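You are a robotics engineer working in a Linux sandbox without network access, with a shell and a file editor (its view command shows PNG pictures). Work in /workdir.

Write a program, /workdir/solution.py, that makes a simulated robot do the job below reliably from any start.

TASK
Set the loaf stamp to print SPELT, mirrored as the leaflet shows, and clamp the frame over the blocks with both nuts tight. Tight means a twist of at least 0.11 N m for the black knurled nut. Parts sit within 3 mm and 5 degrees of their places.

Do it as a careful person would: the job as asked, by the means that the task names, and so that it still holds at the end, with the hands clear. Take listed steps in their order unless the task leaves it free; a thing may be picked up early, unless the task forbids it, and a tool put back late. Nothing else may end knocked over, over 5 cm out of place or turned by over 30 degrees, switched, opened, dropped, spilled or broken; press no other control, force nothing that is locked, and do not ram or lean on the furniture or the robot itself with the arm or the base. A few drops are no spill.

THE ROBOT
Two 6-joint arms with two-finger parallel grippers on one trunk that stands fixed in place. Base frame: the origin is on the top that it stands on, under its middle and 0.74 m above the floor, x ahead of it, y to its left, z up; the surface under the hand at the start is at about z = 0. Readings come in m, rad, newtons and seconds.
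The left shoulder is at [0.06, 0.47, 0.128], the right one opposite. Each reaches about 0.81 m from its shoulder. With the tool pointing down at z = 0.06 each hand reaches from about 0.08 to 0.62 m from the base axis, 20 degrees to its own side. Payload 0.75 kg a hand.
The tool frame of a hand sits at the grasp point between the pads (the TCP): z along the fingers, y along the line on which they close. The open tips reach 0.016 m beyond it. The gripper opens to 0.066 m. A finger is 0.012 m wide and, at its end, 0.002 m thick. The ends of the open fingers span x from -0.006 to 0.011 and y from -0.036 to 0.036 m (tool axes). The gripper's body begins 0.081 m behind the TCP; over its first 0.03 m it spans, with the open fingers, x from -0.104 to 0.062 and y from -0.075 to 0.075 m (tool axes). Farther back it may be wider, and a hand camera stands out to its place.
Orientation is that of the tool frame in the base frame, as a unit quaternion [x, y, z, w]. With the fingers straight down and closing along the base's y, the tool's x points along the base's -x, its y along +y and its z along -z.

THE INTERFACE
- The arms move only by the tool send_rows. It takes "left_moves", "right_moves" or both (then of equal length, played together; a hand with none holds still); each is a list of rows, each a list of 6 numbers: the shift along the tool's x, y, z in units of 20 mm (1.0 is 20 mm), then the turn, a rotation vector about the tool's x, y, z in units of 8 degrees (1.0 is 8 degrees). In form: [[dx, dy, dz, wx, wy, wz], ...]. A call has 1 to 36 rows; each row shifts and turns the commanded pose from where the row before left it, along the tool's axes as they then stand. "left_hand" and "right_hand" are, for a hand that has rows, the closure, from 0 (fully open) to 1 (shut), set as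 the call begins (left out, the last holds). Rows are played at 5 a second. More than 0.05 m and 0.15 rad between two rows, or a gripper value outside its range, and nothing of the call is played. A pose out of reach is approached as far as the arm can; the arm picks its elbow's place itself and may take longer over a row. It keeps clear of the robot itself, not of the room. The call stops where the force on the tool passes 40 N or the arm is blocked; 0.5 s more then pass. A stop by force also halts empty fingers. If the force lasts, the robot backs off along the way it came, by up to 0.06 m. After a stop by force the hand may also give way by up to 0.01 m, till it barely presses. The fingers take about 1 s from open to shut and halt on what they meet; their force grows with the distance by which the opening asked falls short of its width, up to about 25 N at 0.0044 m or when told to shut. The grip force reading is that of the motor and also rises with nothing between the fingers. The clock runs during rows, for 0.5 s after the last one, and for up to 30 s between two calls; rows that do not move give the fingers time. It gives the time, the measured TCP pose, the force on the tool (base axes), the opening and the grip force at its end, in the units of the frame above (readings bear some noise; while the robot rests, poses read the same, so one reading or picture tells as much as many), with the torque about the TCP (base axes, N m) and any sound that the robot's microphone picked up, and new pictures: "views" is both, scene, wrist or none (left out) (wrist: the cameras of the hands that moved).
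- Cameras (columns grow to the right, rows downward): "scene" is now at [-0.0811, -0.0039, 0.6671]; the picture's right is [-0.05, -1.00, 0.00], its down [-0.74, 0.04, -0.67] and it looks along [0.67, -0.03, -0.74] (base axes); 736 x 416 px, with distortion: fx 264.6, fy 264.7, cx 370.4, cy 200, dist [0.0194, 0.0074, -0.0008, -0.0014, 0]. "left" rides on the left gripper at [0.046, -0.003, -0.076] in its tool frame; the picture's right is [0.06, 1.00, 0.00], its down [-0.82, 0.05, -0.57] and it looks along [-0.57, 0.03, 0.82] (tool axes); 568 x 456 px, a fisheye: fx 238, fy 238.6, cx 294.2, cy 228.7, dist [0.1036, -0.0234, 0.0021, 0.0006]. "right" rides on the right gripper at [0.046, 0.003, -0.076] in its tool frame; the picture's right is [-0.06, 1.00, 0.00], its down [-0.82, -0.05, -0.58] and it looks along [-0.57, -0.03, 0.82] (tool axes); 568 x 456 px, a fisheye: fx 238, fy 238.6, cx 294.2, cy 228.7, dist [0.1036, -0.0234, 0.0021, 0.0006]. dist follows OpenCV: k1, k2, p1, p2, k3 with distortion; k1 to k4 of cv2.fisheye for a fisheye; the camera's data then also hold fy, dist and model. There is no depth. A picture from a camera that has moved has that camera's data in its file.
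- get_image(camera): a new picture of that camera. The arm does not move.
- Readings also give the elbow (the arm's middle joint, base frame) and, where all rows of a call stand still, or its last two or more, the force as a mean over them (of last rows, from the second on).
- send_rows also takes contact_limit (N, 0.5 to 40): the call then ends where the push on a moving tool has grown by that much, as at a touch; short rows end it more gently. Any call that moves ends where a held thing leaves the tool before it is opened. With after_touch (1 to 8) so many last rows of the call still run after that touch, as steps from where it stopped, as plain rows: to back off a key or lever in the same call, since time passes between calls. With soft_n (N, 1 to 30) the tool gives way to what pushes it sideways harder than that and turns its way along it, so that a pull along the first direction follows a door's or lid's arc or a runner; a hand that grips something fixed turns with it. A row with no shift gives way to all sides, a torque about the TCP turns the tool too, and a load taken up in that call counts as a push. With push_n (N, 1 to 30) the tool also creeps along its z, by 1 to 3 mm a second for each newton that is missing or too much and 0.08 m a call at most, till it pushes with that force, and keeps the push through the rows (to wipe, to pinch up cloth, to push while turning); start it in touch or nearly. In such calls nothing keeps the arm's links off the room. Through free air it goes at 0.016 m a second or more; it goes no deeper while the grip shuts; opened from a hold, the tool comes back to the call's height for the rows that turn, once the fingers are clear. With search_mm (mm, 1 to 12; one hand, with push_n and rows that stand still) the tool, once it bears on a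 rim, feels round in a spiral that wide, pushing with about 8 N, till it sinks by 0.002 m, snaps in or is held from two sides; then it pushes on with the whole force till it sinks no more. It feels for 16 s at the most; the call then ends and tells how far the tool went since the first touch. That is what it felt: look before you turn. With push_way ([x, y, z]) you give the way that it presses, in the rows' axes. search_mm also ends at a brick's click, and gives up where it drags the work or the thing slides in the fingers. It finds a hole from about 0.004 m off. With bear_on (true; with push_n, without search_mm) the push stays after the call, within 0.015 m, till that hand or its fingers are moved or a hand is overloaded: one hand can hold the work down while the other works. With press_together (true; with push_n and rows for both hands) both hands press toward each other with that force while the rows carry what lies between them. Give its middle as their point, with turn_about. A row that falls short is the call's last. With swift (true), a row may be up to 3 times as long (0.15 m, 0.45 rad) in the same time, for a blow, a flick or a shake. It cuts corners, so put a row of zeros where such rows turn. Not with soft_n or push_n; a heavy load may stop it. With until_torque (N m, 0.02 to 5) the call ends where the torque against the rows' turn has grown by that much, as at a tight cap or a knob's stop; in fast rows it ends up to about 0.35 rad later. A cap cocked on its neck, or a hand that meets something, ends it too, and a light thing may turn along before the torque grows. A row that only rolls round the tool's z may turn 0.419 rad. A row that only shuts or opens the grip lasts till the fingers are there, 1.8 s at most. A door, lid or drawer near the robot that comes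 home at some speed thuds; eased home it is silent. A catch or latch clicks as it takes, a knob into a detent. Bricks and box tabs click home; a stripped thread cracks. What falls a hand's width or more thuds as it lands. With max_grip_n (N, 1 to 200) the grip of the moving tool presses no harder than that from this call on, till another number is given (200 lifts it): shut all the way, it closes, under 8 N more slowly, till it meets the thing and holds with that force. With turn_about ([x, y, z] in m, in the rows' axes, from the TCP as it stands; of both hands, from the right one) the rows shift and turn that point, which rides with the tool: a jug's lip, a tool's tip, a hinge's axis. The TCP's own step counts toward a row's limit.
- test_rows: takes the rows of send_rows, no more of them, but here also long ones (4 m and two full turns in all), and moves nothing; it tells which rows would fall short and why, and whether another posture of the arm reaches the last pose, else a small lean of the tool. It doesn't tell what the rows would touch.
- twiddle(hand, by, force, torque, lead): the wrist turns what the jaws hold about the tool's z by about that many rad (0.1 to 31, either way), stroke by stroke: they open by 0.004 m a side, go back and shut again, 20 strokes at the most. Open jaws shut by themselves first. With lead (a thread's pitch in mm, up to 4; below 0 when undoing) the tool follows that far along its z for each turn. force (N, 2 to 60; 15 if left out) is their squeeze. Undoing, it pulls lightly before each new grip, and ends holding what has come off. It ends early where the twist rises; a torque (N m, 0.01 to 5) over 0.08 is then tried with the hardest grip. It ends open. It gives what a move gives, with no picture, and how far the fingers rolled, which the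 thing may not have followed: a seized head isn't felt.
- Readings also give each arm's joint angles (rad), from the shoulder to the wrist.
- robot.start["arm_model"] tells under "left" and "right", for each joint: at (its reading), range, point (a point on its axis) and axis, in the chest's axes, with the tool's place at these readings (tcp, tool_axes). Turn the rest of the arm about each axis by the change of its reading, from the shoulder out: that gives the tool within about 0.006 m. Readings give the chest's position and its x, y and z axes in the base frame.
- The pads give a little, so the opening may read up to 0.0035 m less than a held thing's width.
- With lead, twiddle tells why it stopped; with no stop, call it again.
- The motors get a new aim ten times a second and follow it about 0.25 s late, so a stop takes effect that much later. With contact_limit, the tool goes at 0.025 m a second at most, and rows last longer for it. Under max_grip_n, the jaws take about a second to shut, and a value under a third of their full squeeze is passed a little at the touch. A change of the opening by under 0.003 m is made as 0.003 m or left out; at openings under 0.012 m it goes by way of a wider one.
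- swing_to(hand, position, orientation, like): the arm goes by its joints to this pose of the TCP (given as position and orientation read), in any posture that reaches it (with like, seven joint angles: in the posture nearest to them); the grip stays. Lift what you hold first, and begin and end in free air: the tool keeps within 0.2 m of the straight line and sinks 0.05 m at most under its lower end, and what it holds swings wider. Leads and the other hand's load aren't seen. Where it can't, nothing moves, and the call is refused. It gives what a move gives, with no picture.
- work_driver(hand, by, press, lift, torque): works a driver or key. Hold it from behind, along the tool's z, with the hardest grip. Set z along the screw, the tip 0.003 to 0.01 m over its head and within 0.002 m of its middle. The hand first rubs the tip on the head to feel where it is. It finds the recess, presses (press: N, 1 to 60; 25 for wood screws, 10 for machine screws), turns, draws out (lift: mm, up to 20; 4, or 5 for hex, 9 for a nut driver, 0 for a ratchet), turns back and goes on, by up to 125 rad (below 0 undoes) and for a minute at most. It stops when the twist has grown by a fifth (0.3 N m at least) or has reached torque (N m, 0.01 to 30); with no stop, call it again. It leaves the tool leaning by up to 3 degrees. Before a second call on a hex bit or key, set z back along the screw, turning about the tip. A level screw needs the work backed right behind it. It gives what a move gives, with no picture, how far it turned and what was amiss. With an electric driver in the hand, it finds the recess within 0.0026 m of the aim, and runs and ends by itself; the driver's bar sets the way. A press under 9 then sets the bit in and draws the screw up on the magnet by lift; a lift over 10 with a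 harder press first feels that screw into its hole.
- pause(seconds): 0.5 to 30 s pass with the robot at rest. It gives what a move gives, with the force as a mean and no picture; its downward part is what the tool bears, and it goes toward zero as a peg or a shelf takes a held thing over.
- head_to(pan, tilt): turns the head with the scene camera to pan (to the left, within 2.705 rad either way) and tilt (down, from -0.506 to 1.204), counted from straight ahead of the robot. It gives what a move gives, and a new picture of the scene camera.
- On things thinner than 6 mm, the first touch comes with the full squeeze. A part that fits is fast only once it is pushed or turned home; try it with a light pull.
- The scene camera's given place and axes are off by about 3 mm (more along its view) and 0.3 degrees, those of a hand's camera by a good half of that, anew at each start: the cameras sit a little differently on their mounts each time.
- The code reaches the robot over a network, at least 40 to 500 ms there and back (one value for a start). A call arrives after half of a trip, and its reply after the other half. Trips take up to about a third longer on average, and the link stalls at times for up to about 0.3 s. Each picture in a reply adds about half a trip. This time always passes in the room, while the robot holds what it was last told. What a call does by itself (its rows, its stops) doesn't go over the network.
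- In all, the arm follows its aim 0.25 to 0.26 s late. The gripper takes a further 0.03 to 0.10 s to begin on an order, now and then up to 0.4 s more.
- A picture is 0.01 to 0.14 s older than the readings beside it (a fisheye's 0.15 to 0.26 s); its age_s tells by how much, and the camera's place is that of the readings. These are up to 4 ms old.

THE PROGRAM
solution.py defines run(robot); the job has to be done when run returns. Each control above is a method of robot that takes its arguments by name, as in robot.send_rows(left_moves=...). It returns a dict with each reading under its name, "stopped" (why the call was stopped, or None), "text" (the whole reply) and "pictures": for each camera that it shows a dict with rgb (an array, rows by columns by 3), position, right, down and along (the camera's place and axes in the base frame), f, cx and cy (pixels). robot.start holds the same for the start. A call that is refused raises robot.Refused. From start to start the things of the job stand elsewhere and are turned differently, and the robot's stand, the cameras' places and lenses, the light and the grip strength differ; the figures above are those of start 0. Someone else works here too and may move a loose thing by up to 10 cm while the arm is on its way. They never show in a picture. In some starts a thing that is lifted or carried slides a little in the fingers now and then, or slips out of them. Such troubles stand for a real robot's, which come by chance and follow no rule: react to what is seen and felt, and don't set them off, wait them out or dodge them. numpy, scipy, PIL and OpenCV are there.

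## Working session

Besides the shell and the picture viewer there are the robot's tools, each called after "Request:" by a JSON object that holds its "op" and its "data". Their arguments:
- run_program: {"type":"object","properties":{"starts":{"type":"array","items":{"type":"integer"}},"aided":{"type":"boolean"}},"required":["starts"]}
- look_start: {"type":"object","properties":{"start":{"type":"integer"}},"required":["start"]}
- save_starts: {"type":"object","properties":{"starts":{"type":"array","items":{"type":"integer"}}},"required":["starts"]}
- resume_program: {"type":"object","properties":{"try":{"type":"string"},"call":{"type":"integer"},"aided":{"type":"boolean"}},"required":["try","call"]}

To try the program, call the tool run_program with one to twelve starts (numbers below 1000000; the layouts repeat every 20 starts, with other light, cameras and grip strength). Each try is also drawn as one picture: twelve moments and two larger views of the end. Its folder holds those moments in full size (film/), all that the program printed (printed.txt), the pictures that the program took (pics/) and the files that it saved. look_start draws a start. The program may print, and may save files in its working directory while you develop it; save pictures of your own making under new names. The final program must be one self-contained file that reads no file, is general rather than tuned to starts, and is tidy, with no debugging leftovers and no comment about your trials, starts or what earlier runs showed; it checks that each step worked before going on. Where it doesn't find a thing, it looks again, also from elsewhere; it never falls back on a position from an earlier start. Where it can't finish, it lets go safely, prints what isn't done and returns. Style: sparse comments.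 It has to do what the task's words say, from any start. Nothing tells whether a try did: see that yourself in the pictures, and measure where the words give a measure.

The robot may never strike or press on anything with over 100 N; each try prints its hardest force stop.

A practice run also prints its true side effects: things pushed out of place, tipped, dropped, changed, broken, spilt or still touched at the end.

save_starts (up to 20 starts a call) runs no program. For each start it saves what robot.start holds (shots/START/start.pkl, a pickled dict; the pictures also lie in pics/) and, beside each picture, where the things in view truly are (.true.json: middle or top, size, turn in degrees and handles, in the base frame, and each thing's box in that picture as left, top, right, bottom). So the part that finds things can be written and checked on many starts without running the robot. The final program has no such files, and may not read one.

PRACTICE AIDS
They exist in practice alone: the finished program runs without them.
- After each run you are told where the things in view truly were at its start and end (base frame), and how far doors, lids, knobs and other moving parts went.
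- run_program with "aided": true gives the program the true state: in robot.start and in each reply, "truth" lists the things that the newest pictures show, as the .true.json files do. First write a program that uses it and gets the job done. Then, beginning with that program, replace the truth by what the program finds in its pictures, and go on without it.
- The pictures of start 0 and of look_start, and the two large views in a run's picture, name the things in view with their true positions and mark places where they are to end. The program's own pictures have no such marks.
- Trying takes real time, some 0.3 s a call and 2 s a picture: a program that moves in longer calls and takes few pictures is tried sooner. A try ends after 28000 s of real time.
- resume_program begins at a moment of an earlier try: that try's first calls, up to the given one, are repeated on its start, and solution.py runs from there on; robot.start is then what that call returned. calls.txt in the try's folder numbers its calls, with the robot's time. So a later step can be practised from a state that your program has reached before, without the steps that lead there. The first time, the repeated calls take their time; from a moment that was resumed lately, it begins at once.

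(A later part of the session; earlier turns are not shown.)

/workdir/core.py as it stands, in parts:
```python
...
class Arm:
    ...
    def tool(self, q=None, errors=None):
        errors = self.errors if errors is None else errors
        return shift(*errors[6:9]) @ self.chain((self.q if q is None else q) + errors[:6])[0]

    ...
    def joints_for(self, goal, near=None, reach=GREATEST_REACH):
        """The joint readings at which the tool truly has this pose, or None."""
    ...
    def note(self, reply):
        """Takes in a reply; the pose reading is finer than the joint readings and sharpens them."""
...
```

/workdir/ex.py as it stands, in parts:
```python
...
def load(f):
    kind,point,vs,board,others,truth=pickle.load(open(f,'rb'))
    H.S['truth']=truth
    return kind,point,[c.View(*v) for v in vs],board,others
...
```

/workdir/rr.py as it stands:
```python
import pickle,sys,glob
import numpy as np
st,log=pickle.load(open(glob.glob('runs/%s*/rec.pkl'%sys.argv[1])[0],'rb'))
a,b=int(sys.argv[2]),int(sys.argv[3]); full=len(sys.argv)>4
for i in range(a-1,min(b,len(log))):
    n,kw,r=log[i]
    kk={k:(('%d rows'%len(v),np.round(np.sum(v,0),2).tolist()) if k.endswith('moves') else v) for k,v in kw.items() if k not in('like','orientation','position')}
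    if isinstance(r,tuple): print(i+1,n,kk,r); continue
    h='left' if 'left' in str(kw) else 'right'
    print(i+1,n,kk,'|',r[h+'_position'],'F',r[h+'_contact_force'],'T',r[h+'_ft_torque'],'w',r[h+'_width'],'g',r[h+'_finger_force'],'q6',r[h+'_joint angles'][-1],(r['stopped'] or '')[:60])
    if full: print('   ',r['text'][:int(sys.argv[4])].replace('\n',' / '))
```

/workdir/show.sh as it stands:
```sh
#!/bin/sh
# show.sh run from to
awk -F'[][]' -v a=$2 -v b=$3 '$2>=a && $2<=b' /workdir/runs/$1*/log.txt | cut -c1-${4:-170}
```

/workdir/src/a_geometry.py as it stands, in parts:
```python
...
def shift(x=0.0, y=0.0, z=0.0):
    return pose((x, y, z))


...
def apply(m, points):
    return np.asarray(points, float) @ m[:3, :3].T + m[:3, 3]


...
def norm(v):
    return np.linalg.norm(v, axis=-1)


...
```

Request:
{"op": "run_program", "data": {"starts": [44,3,50,52,53,54,56,57,58,59], "aided": true}}

```text
start 44: the program ran to its end; ended at 1103 s after 375 calls; force stops 0; side effects: none; picture: runs/038_start44/film.png
truly, at the start (base frame, m): walnut stamp stock middle [0.365, 0.07, 0.038], turned -90.0 degrees; letter-p block middle [0.31, 0.27, 0.031], turned -90.0 degrees; wheat-ear block middle [0.493, 0.353, 0.031], turned -4.0 degrees; letter-t block middle [0.377, 0.369, 0.03], turned -97.0 degrees; letter-l block middle [0.326, -0.201, 0.03], turned 178.0 degrees; wheat-ear block middle [0.308, -0.258, 0.031], turned 105.0 degrees; letter-s block middle [0.418, -0.177, 0.031], turned -67.0 degrees; letter-e block middle [0.381, 0.249, 0.03], turned -78.0 degrees; keeper frame middle [0.485, 0.04, 0.016], turned -90.0 degrees; black knurled nut middle [0.395, -0.288, 0.019], turned -7.0 degrees; black knurled nut middle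 [0.454, -0.227, 0.019], turned 169.0 degrees; letter-y block middle [0.39, -0.13, 0.031], turned -94.0 degrees; loaf stamp board middle [0.37, 0.07, 0.006], turned -90.0 degrees; letter-o block middle [0.31, 0.335, 0.031], turned -93.0 degrees; loaf stamp leaflet middle [0.647, -0.153, 0.133], turned -90.0 degrees
truly, at the end (base frame, m): walnut stamp stock middle [0.366, 0.068, 0.038], turned -90.0 degrees; letter-p block middle [0.366, 0.04, 0.053], turned -90.0 degrees; wheat-ear block middle [0.366, 0.152, 0.053], turned -90.0 degrees; letter-t block middle [0.366, 0.124, 0.052], turned -90.0 degrees; letter-l block middle [0.366, 0.096, 0.052], turned -90.0 degrees; wheat-ear block middle [0.366, -0.015, 0.053], turned -90.0 degrees; letter-s block middle [0.366, 0.013, 0.053], turned -90.0 degrees; letter-e block middle [0.366, 0.068, 0.052], turned -90.0 degrees; keeper frame middle [0.367, 0.067, 0.048], turned -90.0 degrees; black knurled nut middle [0.366, 0.184, 0.058], turned -28.0 degrees; black knurled nut middle [0.366, -0.048, 0.058], turned 153.0 degrees; letter-o block middle [0.31, 0.335, 0.031], turned -93.0 degrees; letter-y block middle [0.39, -0.13, 0.031], turned -94.0 degrees; loaf stamp board middle [0.37, 0.07, 0.006], turned -90.0 degrees; napkin middle [0.548, -0.566, 0.026], its own corners [[0.475, -0.494, 0.001], [0.531, -0.618, 0.001], [0.5, -0.659, 0.01], [0.69, -0.5, 0.003]], 23% lying open; dark trug handle middle [0.425, 0.69, 0.008], turned -90.0 degrees
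the block is not where it was
The stamp is set and clamped.
calls 375 t 1102.7 cpu 57 10:29 9:44 8:60 7:74 6:93 5:109 4:135 3:155 2:172 1:268 0:374

start 3: the program ran to its end; ended at 1059 s after 370 calls; force stops 0; side effects: none; picture: runs/038_start3/film.png
truly, at the start (base frame, m): walnut stamp stock middle [0.365, 0.07, 0.038], turned -90.0 degrees; letter-p block middle [0.31, 0.27, 0.031], turned -90.0 degrees; wheat-ear block middle [0.398, 0.241, 0.031], turned 85.0 degrees; letter-t block middle [0.404, 0.363, 0.03], turned 76.0 degrees; letter-l block middle [0.31, -0.13, 0.03], turned -88.0 degrees; wheat-ear block middle [0.318, -0.242, 0.031], turned 170.0 degrees; letter-s block middle [0.418, -0.295, 0.031], turned -25.0 degrees; letter-e block middle [0.441, 0.315, 0.03], turned 84.0 degrees; keeper frame middle [0.49, 0.136, 0.016], turned 96.0 degrees; black knurled nut middle [0.363, -0.185, 0.019], turned 114.0 degrees; black knurled nut middle [0.518, -0.273, 0.019], turned -9.0 degrees; letter-y block middle [0.39, -0.13, 0.031], turned -94.0 degrees; loaf stamp board middle [0.37, 0.07, 0.006], turned -90.0 degrees; loaf stamp leaflet middle [0.645, -0.17, 0.133], turned -90.0 degrees; letter-o block middle [0.31, 0.335, 0.031], turned -93.0 degrees
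truly, at the end (base frame, m): walnut stamp stock middle [0.366, 0.071, 0.038], turned -90.0 degrees; letter-p block middle [0.366, 0.043, 0.053], turned -90.0 degrees; wheat-ear block middle [0.366, 0.155, 0.053], turned -90.0 degrees; letter-t block middle [0.367, 0.127, 0.052], turned -90.0 degrees; letter-l block middle [0.367, 0.099, 0.052], turned -90.0 degrees; wheat-ear block middle [0.366, -0.012, 0.053], turned -90.0 degrees; letter-s block middle [0.366, 0.016, 0.053], turned -90.0 degrees; letter-e block middle [0.366, 0.071, 0.052], turned -90.0 degrees; keeper frame middle [0.366, 0.07, 0.048], turned 90.0 degrees; black knurled nut middle [0.366, -0.045, 0.058], turned 98.0 degrees; black knurled nut middle [0.367, 0.187, 0.058], turned -121.0 degrees; letter-o block middle [0.31, 0.335, 0.031], turned -93.0 degrees; letter-y block middle [0.39, -0.13, 0.031], turned -94.0 degrees; loaf stamp board middle [0.37, 0.07, 0.006], turned -90.0 degrees; napkin middle [0.548, -0.566, 0.026], its own corners [[0.475, -0.494, 0.001], [0.531, -0.617, 0.001], [0.5, -0.658, 0.01], [0.69, -0.5, 0.003]], 23% lying open; dark trug handle middle [0.425, 0.69, 0.008], turned -90.0 degrees
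The stamp is set and clamped.
calls 370 t 1059.3 cpu 54 10:28 9:39 8:51 7:62 6:78 5:99 4:122 3:138 2:152 1:252 0:369

start 50: the program ran to its end; ended at 1252 s after 436 calls; force stops 0; side effects: none; picture: runs/038_start50/film.png
truly, at the start (base frame, m): walnut stamp stock middle [0.366, 0.061, 0.038], turned -90.0 degrees; letter-p block middle [0.31, 0.27, 0.031], turned -90.0 degrees; wheat-ear block middle [0.536, 0.296, 0.031], turned -95.0 degrees; letter-t block middle [0.447, 0.338, 0.03], turned 173.0 degrees; letter-l block middle [0.31, -0.13, 0.03], turned -88.0 degrees; wheat-ear block middle [0.31, -0.195, 0.031], turned 88.0 degrees; letter-s block middle [0.474, -0.23, 0.031], turned -175.0 degrees; letter-e block middle [0.498, 0.204, 0.03], turned 73.0 degrees; keeper frame middle [0.485, 0.04, 0.016], turned -90.0 degrees; black knurled nut middle [0.493, -0.294, 0.019], turned 129.0 degrees; black knurled nut middle [0.423, -0.239, 0.019], turned -67.0 degrees; letter-y block middle [0.39, -0.13, 0.031], turned -94.0 degrees; loaf stamp board middle [0.37, 0.07, 0.006], turned -90.0 degrees; letter-o block middle [0.31, 0.335, 0.031], turned -93.0 degrees; loaf stamp leaflet middle [0.645, -0.17, 0.133], turned -90.0 degrees; napkin middle [0.548, -0.566, 0.026], its own corners [[0.475, -0.494, 0.001], [0.531, -0.618, 0.001], [0.5, -0.659, 0.01], [0.69, -0.5, 0.003]], 23% lying open
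truly, at the end (base frame, m): walnut stamp stock middle [0.367, 0.06, 0.038], turned -90.0 degrees; letter-p block middle [0.367, 0.032, 0.053], turned -90.0 degrees; wheat-ear block middle [0.367, 0.144, 0.053], turned -90.0 degrees; letter-t block middle [0.367, 0.116, 0.052], turned -90.0 degrees; letter-l block middle [0.367, 0.088, 0.052], turned -90.0 degrees; wheat-ear block middle [0.367, -0.023, 0.053], turned -90.0 degrees; letter-s block middle [0.367, 0.004, 0.053], turned -90.0 degrees; letter-e block middle [0.367, 0.06, 0.052], turned -90.0 degrees; keeper frame middle [0.367, 0.06, 0.048], turned -90.0 degrees; black knurled nut middle [0.367, 0.176, 0.058], turned 25.0 degrees; black knurled nut middle [0.367, -0.056, 0.058], turned -92.0 degrees; letter-o block middle [0.31, 0.335, 0.031], turned -93.0 degrees; letter-y block middle [0.39, -0.13, 0.031], turned -94.0 degrees; loaf stamp board middle [0.37, 0.07, 0.006], turned -90.0 degrees; napkin middle [0.548, -0.566, 0.026], its own corners [[0.475, -0.494, 0.001], [0.531, -0.618, 0.001], [0.5, -0.659, 0.01], [0.69, -0.5, 0.003]], 23% lying open; dark trug handle middle [0.425, 0.69, 0.008], turned -90.0 degrees
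a place is out of the right arm's reach
the block is not where it was
the nut is not where it was
the nut is not where it was
The stamp is set and clamped.
calls 436 t 1251.5 cpu 64 10:29 9:46 8:57 7:97 6:115 5:126 4:175 3:188 2:211 1:311 0:435

start 52: the program ran to its end; ended at 1196 s after 410 calls; force stops 0; side effects: none; picture: runs/038_start52/film.png
truly, at the start (base frame, m): walnut stamp stock middle [0.379, 0.1, 0.038], turned 92.0 degrees; letter-p block middle [0.31, 0.27, 0.031], turned -90.0 degrees; wheat-ear block middle [0.464, 0.389, 0.031], turned 38.0 degrees; letter-t block middle [0.511, 0.22, 0.03], turned -1.0 degrees; letter-l block middle [0.306, -0.094, 0.03], turned 0.0 degrees; wheat-ear block middle [0.329, -0.274, 0.031], turned -127.0 degrees; letter-s block middle [0.5, -0.139, 0.031], turned 114.0 degrees; letter-e block middle [0.347, 0.419, 0.03], turned -157.0 degrees; keeper frame middle [0.485, 0.04, 0.016], turned -90.0 degrees; black knurled nut middle [0.436, -0.28, 0.019], turned -91.0 degrees; black knurled nut middle [0.496, -0.263, 0.019], turned -72.0 degrees; letter-y block middle [0.39, -0.13, 0.031], turned -94.0 degrees; loaf stamp board middle [0.37, 0.07, 0.006], turned -90.0 degrees; letter-o block middle [0.31, 0.335, 0.031], turned -93.0 degrees; loaf stamp leaflet middle [0.645, -0.17, 0.133], turned -90.0 degrees
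truly, at the end (base frame, m): walnut stamp stock middle [0.38, 0.098, 0.038], turned 92.0 degrees; letter-p block middle [0.379, 0.126, 0.053], turned 92.0 degrees; wheat-ear block middle [0.377, 0.182, 0.053], turned 91.0 degrees; letter-t block middle [0.381, 0.042, 0.052], turned 92.0 degrees; letter-l block middle [0.38, 0.07, 0.052], turned 91.0 degrees; wheat-ear block middle [0.382, 0.014, 0.053], turned 92.0 degrees; letter-s block middle [0.378, 0.154, 0.053], turned 91.0 degrees; letter-e block middle [0.379, 0.098, 0.052], turned 92.0 degrees; keeper frame middle [0.379, 0.099, 0.048], turned -88.0 degrees; black knurled nut middle [0.383, -0.018, 0.058], turned -108.0 degrees; black knurled nut middle [0.376, 0.214, 0.058], turned 175.0 degrees; letter-o block middle [0.31, 0.335, 0.031], turned -93.0 degrees; letter-y block middle [0.39, -0.13, 0.031], turned -94.0 degrees; loaf stamp board middle [0.37, 0.07, 0.006], turned -90.0 degrees; napkin middle [0.548, -0.566, 0.026], its own corners [[0.475, -0.494, 0.001], [0.531, -0.618, 0.001], [0.5, -0.659, 0.01], [0.69, -0.5, 0.003]], 23% lying open; dark trug handle middle [0.425, 0.69, 0.008], turned -90.0 degrees
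the block is not where it was
The stamp is set and clamped.
calls 410 t 1195.7 cpu 62 10:29 9:62 8:75 7:109 6:122 5:133 4:157 3:172 2:191 1:301 0:409

start 53: the program ran to its end; ended at 1165 s after 425 calls; force stops 0; side effects: none; picture: runs/038_start53/film.png
truly, at the start (base frame, m): walnut stamp stock middle [0.365, 0.07, 0.038], turned -90.0 degrees; letter-p block middle [0.323, 0.247, 0.031], turned -121.0 degrees; wheat-ear block middle [0.399, 0.397, 0.031], turned -12.0 degrees; letter-t block middle [0.466, 0.386, 0.03], turned 88.0 degrees; letter-l block middle [0.31, -0.142, 0.03], turned -132.0 degrees; wheat-ear block middle [0.31, -0.195, 0.031], turned 88.0 degrees; letter-s block middle [0.355, -0.271, 0.031], turned -39.0 degrees; letter-e block middle [0.432, 0.333, 0.03], turned -116.0 degrees; keeper frame middle [0.485, 0.04, 0.016], turned -90.0 degrees; black knurled nut middle [0.419, -0.301, 0.019], turned 141.0 degrees; black knurled nut middle [0.463, -0.128, 0.019], turned -60.0 degrees; letter-y block middle [0.39, -0.13, 0.031], turned -94.0 degrees; loaf stamp board middle [0.37, 0.07, 0.006], turned -90.0 degrees; letter-o block middle [0.31, 0.335, 0.031], turned -93.0 degrees; loaf stamp leaflet middle [0.645, -0.17, 0.133], turned -90.0 degrees
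truly, at the end (base frame, m): walnut stamp stock middle [0.365, 0.07, 0.038], turned -90.0 degrees; letter-p block middle [0.366, 0.042, 0.053], turned -90.0 degrees; wheat-ear block middle [0.366, 0.154, 0.053], turned -90.0 degrees; letter-t block middle [0.366, 0.126, 0.052], turned -90.0 degrees; letter-l block middle [0.366, 0.098, 0.052], turned -90.0 degrees; wheat-ear block middle [0.366, -0.013, 0.053], turned -90.0 degrees; letter-s block middle [0.366, 0.014, 0.053], turned -90.0 degrees; letter-e block middle [0.366, 0.07, 0.052], turned -90.0 degrees; keeper frame middle [0.366, 0.07, 0.048], turned -90.0 degrees; black knurled nut middle [0.365, 0.186, 0.058], turned 122.0 degrees; black knurled nut middle [0.365, -0.046, 0.058], turned -78.0 degrees; letter-o block middle [0.31, 0.335, 0.031], turned -93.0 degrees; letter-y block middle [0.39, -0.13, 0.031], turned -94.0 degrees; loaf stamp board middle [0.37, 0.07, 0.006], turned -90.0 degrees; napkin middle [0.548, -0.566, 0.026], its own corners [[0.475, -0.494, 0.001], [0.531, -0.618, 0.001], [0.5, -0.659, 0.01], [0.69, -0.5, 0.003]], 23% lying open; dark trug handle middle [0.425, 0.69, 0.008], turned -90.0 degrees
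The stamp is set and clamped.
calls 425 t 1164.4 cpu 56 10:29 9:43 8:57 7:82 6:98 5:114 4:158 3:171 2:200 1:307 0:424

start 54: the program ran to its end; ended at 940 s after 344 calls; force stops 0; side effects: none; picture: runs/038_start54/film.png
truly, at the start (base frame, m): walnut stamp stock middle [0.33, 0.156, 0.038], turned 96.0 degrees; letter-p block middle [0.31, 0.37, 0.031], turned -90.0 degrees; wheat-ear block middle [0.435, 0.378, 0.031], turned -38.0 degrees; letter-t block middle [0.456, 0.308, 0.03], turned -16.0 degrees; letter-l block middle [0.31, -0.03, 0.03], turned -88.0 degrees; wheat-ear block middle [0.31, -0.095, 0.031], turned 88.0 degrees; letter-s block middle [0.41, -0.155, 0.031], turned -101.0 degrees; letter-e block middle [0.508, 0.357, 0.03], turned 98.0 degrees; keeper frame middle [0.485, 0.14, 0.016], turned -90.0 degrees; black knurled nut middle [0.493, -0.167, 0.019], turned 165.0 degrees; black knurled nut middle [0.474, -0.064, 0.019], turned -67.0 degrees; letter-y block middle [0.39, -0.03, 0.031], turned -94.0 degrees; loaf stamp board middle [0.37, 0.17, 0.006], turned -90.0 degrees; loaf stamp leaflet middle [0.645, -0.07, 0.133], turned -90.0 degrees; letter-o block middle [0.31, 0.435, 0.031], turned -93.0 degrees
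truly, at the end (base frame, m): walnut stamp stock middle [0.33, 0.157, 0.038], turned 95.0 degrees; letter-p block middle [0.328, 0.185, 0.053], turned 95.0 degrees; wheat-ear block middle [0.322, 0.24, 0.053], turned 95.0 degrees; letter-t block middle [0.336, 0.101, 0.052], turned 95.0 degrees; letter-l block middle [0.333, 0.129, 0.052], turned 95.0 degrees; wheat-ear block middle [0.339, 0.074, 0.053], turned 96.0 degrees; letter-s block middle [0.325, 0.212, 0.053], turned -85.0 degrees; letter-e block middle [0.33, 0.157, 0.052], turned 96.0 degrees; keeper frame middle [0.331, 0.157, 0.048], turned -84.0 degrees; black knurled nut middle [0.341, 0.041, 0.058], turned 152.0 degrees; black knurled nut middle [0.319, 0.272, 0.058], turned -81.0 degrees; letter-o block middle [0.31, 0.435, 0.031], turned -93.0 degrees; loaf stamp board middle [0.37, 0.17, 0.006], turned -90.0 degrees; napkin middle [0.548, -0.466, 0.026], its own corners [[0.475, -0.394, 0.001], [0.531, -0.517, 0.001], [0.5, -0.558, 0.01], [0.69, -0.4, 0.003]], 23% lying open; letter-y block middle [0.39, -0.03, 0.031], turned -94.0 degrees
The stamp is set and clamped.
calls 344 t 940.4 cpu 56 10:28 9:40 8:53 7:78 6:89 5:102 4:114 3:125 2:140 1:236 0:343

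start 56: the program ran to its end; ended at 984 s after 365 calls; force stops 0; side effects: none; picture: runs/038_start56/film.png
truly, at the start (base frame, m): walnut stamp stock middle [0.365, 0.12, 0.038], turned -90.0 degrees; letter-p block middle [0.31, 0.32, 0.031], turned -90.0 degrees; wheat-ear block middle [0.521, 0.404, 0.031], turned 136.0 degrees; letter-t block middle [0.392, 0.418, 0.03], turned 50.0 degrees; letter-l block middle [0.327, -0.05, 0.03], turned -91.0 degrees; wheat-ear block middle [0.31, -0.145, 0.031], turned 88.0 degrees; letter-s block middle [0.366, -0.244, 0.031], turned 17.0 degrees; letter-e block middle [0.491, 0.279, 0.03], turned 16.0 degrees; keeper frame middle [0.485, 0.09, 0.016], turned -90.0 degrees; black knurled nut middle [0.509, -0.141, 0.019], turned 37.0 degrees; black knurled nut middle [0.451, -0.173, 0.019], turned -62.0 degrees; loaf stamp board middle [0.37, 0.12, 0.006], turned -90.0 degrees; letter-o block middle [0.31, 0.385, 0.031], turned -93.0 degrees; letter-y block middle [0.39, -0.08, 0.031], turned -94.0 degrees; loaf stamp leaflet middle [0.645, -0.12, 0.133], turned -90.0 degrees
truly, at the end (base frame, m): walnut stamp stock middle [0.366, 0.12, 0.038], turned -90.0 degrees; letter-p block middle [0.366, 0.092, 0.053], turned -90.0 degrees; wheat-ear block middle [0.366, 0.205, 0.053], turned -90.0 degrees; letter-t block middle [0.367, 0.176, 0.052], turned -90.0 degrees; letter-l block middle [0.367, 0.148, 0.052], turned -90.0 degrees; wheat-ear block middle [0.366, 0.037, 0.053], turned -90.0 degrees; letter-s block middle [0.366, 0.064, 0.053], turned 90.0 degrees; letter-e block middle [0.366, 0.12, 0.052], turned -90.0 degrees; keeper frame middle [0.366, 0.121, 0.048],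 turned -90.0 degrees; black knurled nut middle [0.367, 0.236, 0.058], turned 20.0 degrees; black knurled nut middle [0.366, 0.004, 0.058], turned -79.0 degrees; letter-o block middle [0.31, 0.385, 0.031], turned -93.0 degrees; loaf stamp board middle [0.37, 0.12, 0.006], turned -90.0 degrees; letter-y block middle [0.39, -0.08, 0.031], turned -94.0 degrees; napkin middle [0.548, -0.516, 0.026], its own corners [[0.475, -0.444, 0.001], [0.531, -0.568, 0.001], [0.5, -0.609, 0.01], [0.69, -0.45, 0.003]], 23% lying open; dark trug handle middle [0.425, 0.74, 0.008], turned -90.0 degrees
The stamp is set and clamped.
calls 365 t 984.0 cpu 51 10:28 9:44 8:57 7:69 6:83 5:99 4:112 3:123 2:137 1:267 0:364

start 57: the program ran to its end; ended at 1136 s after 353 calls; force stops 0; side effects: none; picture: runs/038_start57/film.png
truly, at the start (base frame, m): walnut stamp stock middle [0.365, 0.07, 0.038], turned -90.0 degrees; letter-p block middle [0.31, 0.27, 0.031], turned -90.0 degrees; wheat-ear block middle [0.536, 0.253, 0.031], turned 117.0 degrees; letter-t block middle [0.37, 0.267, 0.03], turned 83.0 degrees; letter-l block middle [0.31, -0.13, 0.03], turned -88.0 degrees; wheat-ear block middle [0.307, -0.256, 0.031], turned -143.0 degrees; letter-s block middle [0.458, -0.132, 0.031], turned -162.0 degrees; letter-e block middle [0.45, 0.3, 0.03], turned 125.0 degrees; keeper frame middle [0.485, 0.04, 0.016], turned -90.0 degrees; black knurled nut middle [0.414, -0.246, 0.019], turned 53.0 degrees; black knurled nut middle [0.509, -0.178, 0.019], turned 148.0 degrees; letter-y block middle [0.39, -0.13, 0.031], turned -94.0 degrees; loaf stamp board middle [0.37, 0.07, 0.006], turned -90.0 degrees; letter-o block middle [0.31, 0.335, 0.031],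 turned -93.0 degrees; loaf stamp leaflet middle [0.645, -0.17, 0.133], turned -90.0 degrees
truly, at the end (base frame, m): walnut stamp stock middle [0.365, 0.07, 0.038], turned -90.0 degrees; letter-p block middle [0.366, 0.042, 0.053], turned -90.0 degrees; wheat-ear block middle [0.365, 0.154, 0.053], turned -90.0 degrees; letter-t block middle [0.366, 0.126, 0.052], turned -90.0 degrees; letter-l block middle [0.366, 0.098, 0.052], turned -90.0 degrees; wheat-ear block middle [0.366, -0.013, 0.053], turned -90.0 degrees; letter-s block middle [0.366, 0.015, 0.053], turned -90.0 degrees; letter-e block middle [0.366, 0.07, 0.052], turned -90.0 degrees; keeper frame middle [0.366, 0.071, 0.048], turned -90.0 degrees; black knurled nut middle [0.366, 0.186, 0.058], turned 28.0 degrees; black knurled nut middle [0.365, -0.046, 0.058], turned 114.0 degrees; letter-o block middle [0.31, 0.335, 0.031], turned -93.0 degrees; letter-y block middle [0.39, -0.13, 0.031], turned -94.0 degrees; loaf stamp board middle [0.37, 0.07, 0.006], turned -90.0 degrees; napkin middle [0.548, -0.566, 0.026], its own corners [[0.475, -0.494, 0.001], [0.531, -0.617, 0.001], [0.5, -0.658, 0.01], [0.69, -0.5, 0.003]], 23% lying open; dark trug handle middle [0.425, 0.69, 0.008], turned -90.0 degrees
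The stamp is set and clamped.
calls 353 t 1135.6 cpu 56 10:29 9:46 8:59 7:79 6:91 5:101 4:126 3:136 2:153 1:256 0:352

start 58: the program ran to its end; ended at 1056 s after 375 calls; force stops 0; side effects: none; picture: runs/038_start58/film.png
truly, at the start (base frame, m): walnut stamp stock middle [0.348, 0.153, 0.038], turned 92.0 degrees; letter-p block middle [0.31, 0.32, 0.031], turned -90.0 degrees; wheat-ear block middle [0.443, 0.371, 0.031], turned 20.0 degrees; letter-t block middle [0.481, 0.434, 0.03], turned -19.0 degrees; letter-l block middle [0.31, -0.08, 0.03], turned -88.0 degrees; wheat-ear block middle [0.324, -0.147, 0.031], turned 94.0 degrees; letter-s block middle [0.434, -0.251, 0.031], turned -168.0 degrees; letter-e block middle [0.506, 0.303, 0.03], turned 139.0 degrees; keeper frame middle [0.485, 0.09, 0.016], turned -90.0 degrees; black knurled nut middle [0.477, -0.134, 0.019], turned -163.0 degrees; black knurled nut middle [0.365, -0.021, 0.019], turned -122.0 degrees; letter-y block middle [0.39, -0.08, 0.031], turned -94.0 degrees; loaf stamp board middle [0.37, 0.12, 0.006], turned -90.0 degrees; letter-o block middle [0.31, 0.385, 0.031], turned -93.0 degrees; loaf stamp leaflet middle [0.645, -0.12, 0.133], turned -90.0 degrees
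truly, at the end (base frame, m): walnut stamp stock middle [0.349, 0.154, 0.038], turned 92.0 degrees; letter-p block middle [0.349, 0.182, 0.053], turned 92.0 degrees; wheat-ear block middle [0.347, 0.237, 0.053], turned 92.0 degrees; letter-t block middle [0.351, 0.098, 0.052], turned 92.0 degrees; letter-l block middle [0.35, 0.125, 0.052], turned 92.0 degrees; wheat-ear block middle [0.352, 0.07, 0.053], turned 92.0 degrees; letter-s block middle [0.348, 0.209, 0.053], turned 91.0 degrees; letter-e block middle [0.349, 0.153, 0.052], turned 92.0 degrees; keeper frame middle [0.349, 0.153, 0.048], turned -88.0 degrees; black knurled nut middle [0.353, 0.038, 0.058], turned 150.0 degrees; black knurled nut middle [0.345, 0.269, 0.058], turned -136.0 degrees; letter-o block middle [0.31, 0.385, 0.031], turned -93.0 degrees; loaf stamp board middle [0.37, 0.12, 0.006], turned -90.0 degrees; letter-y block middle [0.39, -0.08, 0.031], turned -94.0 degrees; napkin middle [0.548, -0.516, 0.026], its own corners [[0.475, -0.444, 0.001], [0.531, -0.567, 0.001], [0.5, -0.608, 0.01], [0.69, -0.45, 0.003]], 23% lying open; dark trug handle middle [0.425, 0.74, 0.008], turned -90.0 degrees
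The stamp is set and clamped.
calls 375 t 1056.0 cpu 56 10:29 9:40 8:50 7:74 6:85 5:96 4:118 3:135 2:153 1:260 0:374

start 59: the program ran to its end; ended at 1209 s after 428 calls; force stops 1, the hardest at 40 N; side effects: none; picture: runs/038_start59/film.png
truly, at the start (base frame, m): walnut stamp stock middle [0.365, 0.07, 0.038], turned -90.0 degrees; letter-p block middle [0.326, 0.257, 0.031], turned -163.0 degrees; wheat-ear block middle [0.475, 0.372, 0.031], turned 166.0 degrees; letter-t block middle [0.397, 0.278, 0.03], turned -113.0 degrees; letter-l block middle [0.317, -0.108, 0.03], turned 65.0 degrees; wheat-ear block middle [0.321, -0.198, 0.031], turned 104.0 degrees; letter-s block middle [0.503, -0.151, 0.031], turned -94.0 degrees; letter-e block middle [0.38, 0.365, 0.03], turned -4.0 degrees; keeper frame middle [0.485, 0.04, 0.016], turned -90.0 degrees; black knurled nut middle [0.475, -0.207, 0.019], turned 166.0 degrees; black knurled nut middle [0.401, -0.299, 0.019], turned -66.0 degrees; letter-y block middle [0.39, -0.13, 0.031], turned -94.0 degrees; loaf stamp board middle [0.37, 0.07, 0.006], turned -90.0 degrees; letter-o block middle [0.31, 0.335, 0.031], turned -93.0 degrees; loaf stamp leaflet middle [0.645, -0.17, 0.133], turned -90.0 degrees
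truly, at the end (base frame, m): walnut stamp stock middle [0.356, 0.073, 0.038], turned -89.0 degrees; letter-p block middle [0.356, 0.045, 0.053], turned -89.0 degrees; wheat-ear block middle [0.354, 0.157, 0.053], turned -89.0 degrees; letter-t block middle [0.355, 0.128, 0.052], turned -89.0 degrees; letter-l block middle [0.355, 0.1, 0.052], turned -89.0 degrees; wheat-ear block middle [0.357, -0.011, 0.053], turned -89.0 degrees; letter-s block middle [0.357, 0.017, 0.053], turned -89.0 degrees; letter-e block middle [0.356, 0.072, 0.052], turned -89.0 degrees; keeper frame middle [0.356, 0.073, 0.048], turned -89.0 degrees; black knurled nut middle [0.357, -0.043, 0.058], turned 149.0 degrees; black knurled nut middle [0.354, 0.189, 0.058], turned -86.0 degrees; letter-o block middle [0.31, 0.335, 0.031], turned -93.0 degrees; letter-y block middle [0.39, -0.13, 0.031], turned -94.0 degrees; loaf stamp board middle [0.37, 0.07, 0.006], turned -90.0 degrees; napkin middle [0.548, -0.566, 0.026], its own corners [[0.475, -0.494, 0.001], [0.531, -0.618, 0.001], [0.5, -0.659, 0.01], [0.69, -0.5, 0.003]], 23% lying open; dark trug handle middle [0.425, 0.69, 0.008], turned -90.0 degrees
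the left arm stopped: stopped in row 3 (left hand): the held thing left the tool; the commanded pose is now the measured one
the frame slipped from the fingers
the left arm stopped: stopped in row 9 (left hand): the force on the tool passed its limit at 40 N (the readings are from after the stop); the commanded pose is now the measured one
The stamp is set and clamped.
calls 428 t 1208.7 cpu 79 10:29 9:44 8:58 7:72 6:89 5:102 4:133 3:147 2:209 1:324 0:427
```

```bash
cd /workdir; ./show.sh 038_start59 147 209 170 | grep -v "hyp votes" | head -50; ./show.sh 038_start50 0 440 170 | grep -B7 -A5 "out of the"
```

```text
[147]   stock 0.95 505 [ 0.9 -0.1  0.1][-0.1 -0.3  0.1] walnut sta d[-0.6  2.   0.1] yaw 0.0 tilt 0.3/0
[147]   see block T 0.91 like 0.94 True letter-t b d[-0.6  3.1  0.9] yaw -0.4 tilt 0.7/0
[147]   SEATED -2 [ 0.1 -0.2  0.3][-0.5 -0.  -0.4]
[147] checkpoint 3
[148]   stock 0.89 634 [ 1.8  1.1 -0.1][0.2 0.1 0.3] walnut sta d[ 0.7  1.2 -0.1] yaw 0.2 tilt 0.3/0
[148]   see block ear 0.94 like 0.90 True wheat-ear  d[-0.   1.   0.2] yaw 0.2 tilt 1.2/0
[148]   SEATED -3 [-0.2 -0.2  0.5][ 0.4  1.  -0. ]
[148]   see block ear 0.96 like 0.93 True wheat-ear  d[ 0.8  1.5 -0.2] yaw -0.4 tilt 0.7/0
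[148]   SEATED 3 [-0.1 -0.1  0.3][ 0.2 -0.5 -0.6]
[148]   see block S 0.96 like 0.95 True letter-s b d[ 0.5  1.4 -0.6] yaw -0.0 tilt 0.2/0
[148]   SEATED 2 [ 0.3  0.4 -0.1][ 0.1  0.  -0.3]
[148]   see block P 0.94 like 0.95 True letter-p b d[ 0.7  2.  -0.8] yaw -0.4 tilt 1.1/0
[148]   SEATED 1 [ 0.3 -0.5 -0.4][-1.4 -0.3 -0.6]
[148]   see block E 0.95 like 0.93 True letter-e b d[-0.1  2.1  0.7] yaw 0.3 tilt 0.6/0
[148]   SEATED 0 [ 0.1 -1.   0.2][-0.8 -0.2  0.1]
[148]   see block L 0.96 like 0.93 True letter-l b d[0.2 2.  1.3] yaw 0.2 tilt 1.0/0
[148]   SEATED -1 [ 0.3 -0.1  0.7][ 0.7 -0.4 -0. ]
[148]   see block T 0.90 like 0.94 True letter-t b d[0.5 2.4 0.1] yaw 0.7 tilt 0.9/0
[148]   SEATED -2 [-0.4 -0.3 -0.5][-1.   0.4  0.5]
[148] PLAN frame None at [485.  42.  11.] left turn 180 lean 15 cost 0.0 to [365.  73.  44.] final
[149]   see frame None 0.84  True keeper fra d[ 0.4  3.6 -1.2] yaw 0.0 tilt 0.7/0
[158]   grip w 53.6 miss [ 1.8 -0.7  8.7]
[159] PRINT the left arm stopped: stopped in row 3 (left hand): the held thing left the tool; the commanded pose is now the measured one
[159] PRINT the frame slipped from the fingers
[163] spots [(0.25, array([490., -33.,  30.])), (0.23, array([489., 125.,  30.]))]
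[168]   EXAMINED frame [490. -33.  30.] 4 (None, 'keeper fra d[ 0.4  1.9 -0.9] yaw -0.0 tilt 0.5/0')
[168] PLAN frame None at [491.  42.  11.] left turn 180 lean -15 cost 0.0 to [365.  73.  44.] final
[170]   see frame None 0.99  True keeper fra d[1.6 1.8 1.7] yaw -0.1 tilt 0.5/0
[177]   grip w 53.6 miss [-0.2 -0.2  1.2]
[178] PRINT the left arm stopped: stopped in row 9 (left hand): the force on the tool passed its limit at 40 N (the readings are from after the stop); the commanded pose 
[188]   stock 0.79 661 [ 1.   0.4 -0. ][ 0.2 -0.   0.2] walnut sta d[ 0.5  1.1 -0. ] yaw 0.1 tilt 0.2/0
[188]   see block ear 0.93 like 0.91 True wheat-ear  d[-0.8  1.   0.4] yaw -0.2 tilt 1.1/0
[188]   SEATED -3 [-0.2 -0.4  0.8][ 0.5  0.9 -0.4]
[188]   see block ear 0.94 like 0.91 True wheat-ear  d[-0.4  1.   0.1] yaw -0.4 tilt 0.7/0
[188]   SEATED 3 [ 0.2 -0.4  0.4][ 0.2 -0.5 -0.5]
[188]   see block S 0.96 like 0.95 True letter-s b d[ 0.6  1.2 -0.4] yaw -0.3 tilt 0.2/0
[188]   SEATED 2 [ 0.1 -0.  -0.2][ 0.1  0.1 -0.4]
[188]   see block P 0.94 like 0.94 True letter-p b d[-0.3  1.2 -0.6] yaw -0.3 tilt 0.9/0
[188]   SEATED 1 [-0.2 -0.7 -0.3][-1.1  0.1 -0.4]
[188]   see block E 0.95 like 0.92 True letter-e b d[-0.5  1.   0.6] yaw 0.3 tilt 0.9/0
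[188]   SEATED 0 [-0.  -1.3 -0.1][-1.   0.2  0.2]
[188]   see block L 0.94 like 0.93 True letter-l b d[-0.6  0.6  1.5] yaw -0.3 tilt 1.1/0
[188]   SEATED -1 [ 0.7 -0.3  0.8][ 0.7 -0.7 -0.4]
[188]   see block T 0.92 like 0.94 True letter-t b d[0.3 1.2 0. ] yaw 0.8 tilt 1.1/0
[188]   SEATED -2 [-0.3 -0.4 -0.7][-1.3  0.4  0.7]
[188] PLAN frame None at [474.  51.  12.] left turn 0 lean 10 cost 0.0 to [355.  73.  44.] final
[189]   see frame None 0.84  True keeper fra d[1.9 2.6 2.8] yaw 0.3 tilt 0.6/0
[198]   grip w 53.6 miss [ 0.1  0.3 -0. ]
[199]   held 0.81  [ 0.  -0.1 -2.2][ 0.6 -0.1 -0. ] keeper fra d[-0.2  2.6  0.4] yaw -0.2 tilt 0.3/0
[199]   stock 0.97 389 [-0.5 -0.1 -0.4][-0.2 -0.2  0. ] walnut sta d[-0.2  2.6 -0.4] yaw -0.0 tilt 0.3/0
[70]   stock 1.00 212 [ 0.4 -0.2 -3.5][ 0.2 -0.2 -0.2] walnut sta d[ 4.4 -1.1 -3.5] yaw -0.3 tilt 0.3/0
[72]   held 0.88 like 0.81 [-0.3  0.  -0.3][-0.   0.2 -0.1] letter-s b d[ 4.3 -1.4 -1.4] yaw 0.6 tilt 0.7/0
[72]   stock 0.92 188 [ 0.6 -0.4 -3.8][ 0.3 -0.3  0.3] walnut sta d[ 4.  -1.7 -3.8] yaw 0.1 tilt 0.4/0
[78]   hover [ 1.6 -0.3 14.5][-0.1 -0.5 -0.1] F [9.6, 15.6, 8.0]
[79]   hover [ 1.9 -1.2  9.8][-0.5 -0.8 -0.1] F [-4.9, -8.3, 1.7]
[81]   held 0.93 like 0.83 [0.9 0.3 2.6][ 0.5 -2.3  0. ] letter-s b d[ 4.  -1.2 -0.2] yaw 0.2 tilt 2.5/3
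[81]   stock 1.00 213 [-0.3  0.2  0.8][ 0.1 -0.  -0.1] walnut sta d[ 4.1 -1.4  0.8] yaw -0.1 tilt 0.1/0
[81] PRINT a place is out of the right arm's reach
[85] PLAN block S at [278.   6.  12.] left turn 0 lean 0 cost 0.0 to [370.   4.  34.] final
[87]   see block S 0.87 like 0.95 True letter-s b d[ 3.9 -1.6  0.4] yaw 0.6 tilt 0.6/0
[90]   grip w 29.0 miss [ 0.7  0.  -0.3]
[91]   held 0.89 like 0.82 [-0.4  0.  -0.6][-0.2 -0.8 -0.1] letter-s b d[ 4.7 -1.7  0.3] yaw -0.1 tilt 0.8/0
[91]   stock 0.78 265 [-0.7 -0.1  1.4][-0.2  0.3  0.1] walnut sta d[ 4.  -0.6  1.4] yaw 0.0 tilt 0.4/0
```

```bash
cd /workdir && python3 rr.py 038_start59 149 159 | cut -c1-200; python3 rr.py 038_start59 170 184 | cut -c1-200
```

```text
149 send_rows {'left_moves': ('22 rows', [-4.82, 3.0, 4.22, 2.6, 0.77, 10.96]), 'views': 'wrist', 'left_hand': 0.0} | [0.4828, 0.0392, 0.083] F [11.1, -9.7, 1.5] T [0.06, 0.16, -0.03] w 0.066 g 0.1 q6
150 send_rows {'left_moves': ('5 rows', [0.9, 0.08, 1.32, 0.04, 0.01, -0.06]), 'left_hand': 0.030303030303030276} | [0.4853, 0.0467, 0.0595] F [-0.2, 1.6, -0.4] T [0.08, 0.06, -0.01] w 0.066 g 0.0 q6 
151 send_rows {'left_moves': ('7 rows', [0.09, 0.01, 1.21, 0.0, -0.0, -0.02])} | [0.4866, 0.0388, 0.0359] F [10.2, -8.2, 3.0] T [0.04, 0.16, -0.04] w 0.066 g 0.2 q6 -0.906 
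152 send_rows {'left_moves': ('5 rows', [0.01, -0.01, -0.0, -0.0, 0.0, 0.0])} | [0.4854, 0.0384, 0.0358] F [3.9, -3.3, 1.0] T [0.06, 0.15, -0.01] w 0.066 g 0.2 q6 -0.902 
153 send_rows {'left_moves': ('5 rows', [0.03, -0.01, -0.0, 0.0, 0.01, -0.0])} | [0.486, 0.0407, 0.0361] F [-3.1, 3.0, -0.6] T [0.06, 0.01, 0.03] w 0.066 g 0.1 q6 -0.904 
154 send_rows {'left_moves': ('5 rows', [0.01, -0.02, 0.01, -0.0, -0.0, 0.0])} | [0.4868, 0.0409, 0.0358] F [10.6, -8.9, 5.9] T [0.24, 0.26, -0.08] w 0.066 g 0.0 q6 -0.904 
155 send_rows {'left_moves': ('5 rows', [0.0, -0.03, 0.01, 0.0, 0.0, -0.0])} | [0.4866, 0.0411, 0.0359] F [11.1, -9.5, 2.9] T [0.13, 0.26, -0.1] w 0.0656 g 0.2 q6 -0.901 
156 send_rows {'left_moves': ('5 rows', [0.01, -0.02, 0.01, 0.01, 0.01, 0.01])} | [0.4858, 0.0411, 0.0359] F [9.3, -7.5, 4.6] T [0.22, 0.32, -0.15] w 0.066 g 0.0 q6 -0.904 
157 send_rows {'left_moves': ('5 rows', [0.0, -0.01, 0.01, 0.0, 0.0, 0.0])} | [0.4871, 0.0394, 0.0431] F [-8.6, 6.4, 0.8] T [-0.08, -0.06, -0.01] w 0.066 g 0.1 q6 -0.901 
158 send_rows {'left_moves': ('4 rows', [0.0, 0.0, 0.0, 0.0, 0.0, 0.0]), 'left_hand': 1.0} | [0.4872, 0.0393, 0.043] F [-2.6, 2.4, 0.6] T [0.1, 0.06, 0.0] w 0.0536 g 20.6 q6 -0.901 
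159 send_rows {'left_moves': ('14 rows', [0.06, -6.09, -4.37, 0.06, -0.0, -0.04]), 'views': 'wrist'} | [0.4884, 0.0396, 0.0866] F [-10.9, 7.9, -2.7] T [-0.13, -0.08, -0.01] w 0.0 g 15.3 q6 -0.878 stop
170 send_rows {'left_moves': ('21 rows', [1.0, -17.63, 7.73, 1.21, 1.39, -11.13]), 'views': 'wrist', 'left_hand': 0.0} | [0.4902, 0.0416, 0.0959] F [-5.1, 5.8, -0.9] T [-0.01, -0.01, -0.01] w 0.066 g 
171 send_rows {'left_moves': ('6 rows', [-0.81, -0.1, 1.34, -0.05, -0.02, -0.04]), 'left_hand': 0.030303030303030276} | [0.4915, 0.0493, 0.051] F [8.0, -6.0, -0.2] T [0.05, 0.11, -0.08] w 0.066 g 0.0 
172 send_rows {'left_moves': ('5 rows', [0.03, 0.01, -0.09, 0.01, 0.01, 0.0])} | [0.492, 0.0479, 0.0594] F [3.2, -2.2, -0.6] T [0.15, 0.12, -0.05] w 0.066 g 0.0 q6 2.213 
173 send_rows {'left_moves': ('7 rows', [-0.09, -0.02, 1.18, 0.0, 0.0, -0.03])} | [0.4923, 0.0406, 0.0346] F [-2.8, 1.5, -1.9] T [0.0, 0.1, -0.02] w 0.066 g 0.0 q6 2.213 
174 send_rows {'left_moves': ('5 rows', [-0.01, 0.01, -0.0, -0.0, 0.0, 0.0])} | [0.4934, 0.0411, 0.0342] F [11.6, -9.2, 3.8] T [0.13, 0.35, -0.1] w 0.066 g 0.0 q6 2.215 
175 send_rows {'left_moves': ('5 rows', [-0.01, 0.03, -0.03, -0.0, -0.0, 0.0])} | [0.493, 0.0408, 0.0363] F [8.6, -6.1, 0.7] T [0.15, 0.14, -0.04] w 0.066 g 0.0 q6 2.213 
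176 send_rows {'left_moves': ('5 rows', [-0.01, 0.0, -0.0, -0.0, -0.01, 0.0])} | [0.4934, 0.0416, 0.036] F [-2.3, 2.6, -1.0] T [-0.16, -0.08, 0.07] w 0.066 g 0.1 q6 2.213 
177 send_rows {'left_moves': ('4 rows', [0.0, 0.0, 0.0, 0.0, 0.0, 0.0]), 'left_hand': 1.0} | [0.4928, 0.0417, 0.0374] F [-2.7, 3.3, -0.5] T [0.12, 0.1, -0.02] w 0.0536 g 21.4 q6 2.213 
178 send_rows {'left_moves': ('16 rows', [-0.29, 6.46, -3.9, -0.07, -0.05, -0.22]), 'views': 'wrist'} | [0.4409, 0.0548, 0.0698] F [-11.4, 8.0, -2.2] T [-0.01, -0.16, 0.06] w 0.0536 g 20.9 q6 2.285 st
179 swing_to {'hand': 'left'} | [0.4416, 0.0543, 0.0704] F [3.5, -2.4, -0.9] T [0.1, 0.15, -0.02] w 0.0536 g 21.1 q6 2.283 
180 send_rows {'left_moves': ('13 rows', [-0.25, -1.57, 0.97, 0.56, 0.46, 0.13])} | [0.4741, 0.0513, 0.0428] F [8.1, -7.5, -0.9] T [0.14, 0.1, -0.03] w 0.0536 g 21.1 q6 2.22 
181 send_rows {'left_moves': ('6 rows', [-0.22, -0.01, 0.59, 0.02, 0.01, -0.01])} | [0.4742, 0.0508, 0.036] F [-4.7, 3.8, -1.9] T [0.01, -0.04, 0.02] w 0.0536 g 20.7 q6 2.215 
182 send_rows {'left_moves': ('4 rows', [0.0, 0.0, 0.0, 0.0, 0.0, 0.0]), 'left_hand': 0.030303030303030276} | [0.4746, 0.0507, 0.0364] F [-3.9, 2.6, -0.6] T [0.07, 0.03, 0.03] w 0.0636 g 0.0 q6 2.215 
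183 send_rows {'left_moves': ('7 rows', [0.76, 0.04, -2.0, -0.03, 0.02, 0.04])} | [0.4747, 0.0502, 0.0774] F [-4.5, 3.8, -2.0] T [0.04, -0.02, -0.04] w 0.0636 g 0.0 q6 2.243 
184 send_rows {'left_moves': ('4 rows', [0.0, 0.0, 0.0, 0.0, 0.0, 0.0]), 'left_hand': 0.0} | [0.475, 0.0499, 0.0776] F [4.3, -3.3, 1.3] T [0.17, 0.14, -0.01] w 0.0636 g 0.0 q6 2.243 
```

```bash
cd /workdir && python3 - <<'E' 2>&1 | grep -v Deprec
import pickle,numpy as np,core as c
np.set_printoptions(precision=3,suppress=True,linewidth=200)
st,log=pickle.load(open('runs/038_start59/rec.pkl','rb'))
print(np.array(log[177][1]['left_moves'])[:,:3].T); print(log[177][2]['text'][:500])
job=pickle.load(open('runs/038_start59/ck/3.pkl','rb')); a=job.arms[0]; a.note(log[176][2])
t=a.tool(); print(t, a.q, a.limits.T, a.errors*1e3)
for z in np.arange(0,.1,.016):
    m=c.shift(z=z)@t; print(round(z,3), c.norm(c.apply(c.shift(*-a.errors[6:9])@m,-c.EZ*.2)-a.points[1]).round(3), a.joints_for(m))
M=pickle.load(open('runs/038_start59/moves.pkl','rb'))
for m in M:
    if 151<=m[0]<=157: print(m[0],'way',m[4],'short',(m[2]-m[3])*1e3,'bias',m[6][:3]*1e3,'drag',m[7][:3]*1e3,m[8])
E
```

```text
[[ 0.404  0.416  0.492  0.035 -0.     0.165 -0.31  -0.373 -0.34  -0.349 -0.    -0.684  0.     0.     0.     0.253]
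 [-0.05  -0.063  0.049  0.205  0.     1.364  1.263  1.231  1.272  1.276  0.    -0.04   0.     0.     0.    -0.048]
 [-1.156 -1.151 -1.412  0.15   0.    -1.372 -0.03  -0.034 -0.04  -0.044  0.     1.8    0.     0.     0.    -0.612]]
t: 543.8
left_position: [0.4409, 0.0548, 0.0698]
left_orientation: [0.713, -0.687, 0.065, 0.125]
left_contact_force: [-11.4, 8.0, -2.2]
left_ft_torque: [-0.01, -0.16, 0.06]
left_width: 0.0536
left_finger_force: 20.9
left_joint angles: [0.74, 0.714, 0.0, 1.038, 0.267, 1.272, 2.285]
left_elbow: [0.238, 0.3068, 0.3159]
right_position: [0.2553, -0.3859, 0.1921]
right_orientation: [-0.02, 0.999, -0.035, 0.032]
right_contact_force: [0.4, 1.1, 0.8]
right_ft_torque: [-0.04, -0.05, 0.01]
right_width: 0.0
[[-0.019 -1.    -0.006  0.493]
 [-0.966  0.02  -0.258  0.048]
 [ 0.258  0.001 -0.966  0.032]
 [ 0.     0.     0.     1.   ]] [0.696 0.877 0.855 0.276 1.204 2.213] [[-3.054 -1.815  0.035 -3.054 -1.833 -3.054]
 [ 3.054  1.222  3.107  3.054  2.199  3.054]] [ 13.586   2.608   0.381 -62.926  41.799  -5.295   5.518  -2.015   0.957  -0.649  -0.835  -2.45   -1.043  -3.993   0.024]
0.0 0.573 [0.696 0.877 0.855 0.276 1.204 2.213]
0.016 0.576 [0.696 0.865 0.825 0.273 1.245 2.223]
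0.032 0.58 [0.696 0.856 0.788 0.271 1.29  2.233]
0.048 0.583 [0.696 0.851 0.744 0.269 1.338 2.243]
0.064 0.587 [0.696 0.851 0.691 0.267 1.39  2.254]
0.08 0.592 [0.696 0.857 0.625 0.266 1.448 2.266]
0.096 0.597 [0.696 0.874 0.539 0.265 1.515 2.28 ]
151 way [ 1.  1. -1.  1. -1. -1.] short [ 0.785 -0.68   5.33  -3.814  0.491  4.612] bias [-2.006  4.869 -6.917] drag [ 1.022  1.49  -3.   ] [ 0.92  -1.107  1.512]
152 way [ 1. -1.  1. -1.  1.  1.] short [-1.871  2.01   0.462 -0.607  2.359  0.314] bias [-2.006  4.869 -6.917] drag [ 1.022  1.49  -3.   ] [-0.254 -1.361  1.446]
153 way [-1.  1.  1. -1.  1.  0.] short [ 1.779  2.506  1.311 -0.398 -4.615  2.592] bias [-2.38   5.271 -6.825] drag [ 0.872  1.329 -2.963] [0.41  0.86  1.788]
154 way [ 1.  1.  1. -0. -1.  1.] short [ 3.354  2.973 -1.33  -2.732  0.598  3.471] bias [-2.024  5.772 -6.563] drag [ 0.73   1.53  -2.858] [1.164 0.978 1.453]
155 way [ 1.  1. -1. -1.  1.  1.] short [  2.81    8.635 -12.135  -1.968   9.62   -0.351] bias [-1.353  6.367 -6.829] drag [ 0.998  1.767 -2.965] [0.822 1.214 1.523]
156 way [ 1.  1. -1. -1.  1. -0.] short [  1.35    8.456 -10.804   0.183   5.574   3.271] bias [-0.791  8.094 -9.256] drag [ 1.223  2.458 -1.994] [0.054 1.174 1.641]
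157 way [ 1.  1. -1.  0.  1.  1.] short [  1.141   8.808  11.838   0.604 -11.466  -0.208] bias [ -0.521   9.785 -11.417] drag [ 1.331  3.135 -1.129] [ 1.584 -0.563  8.748]
```

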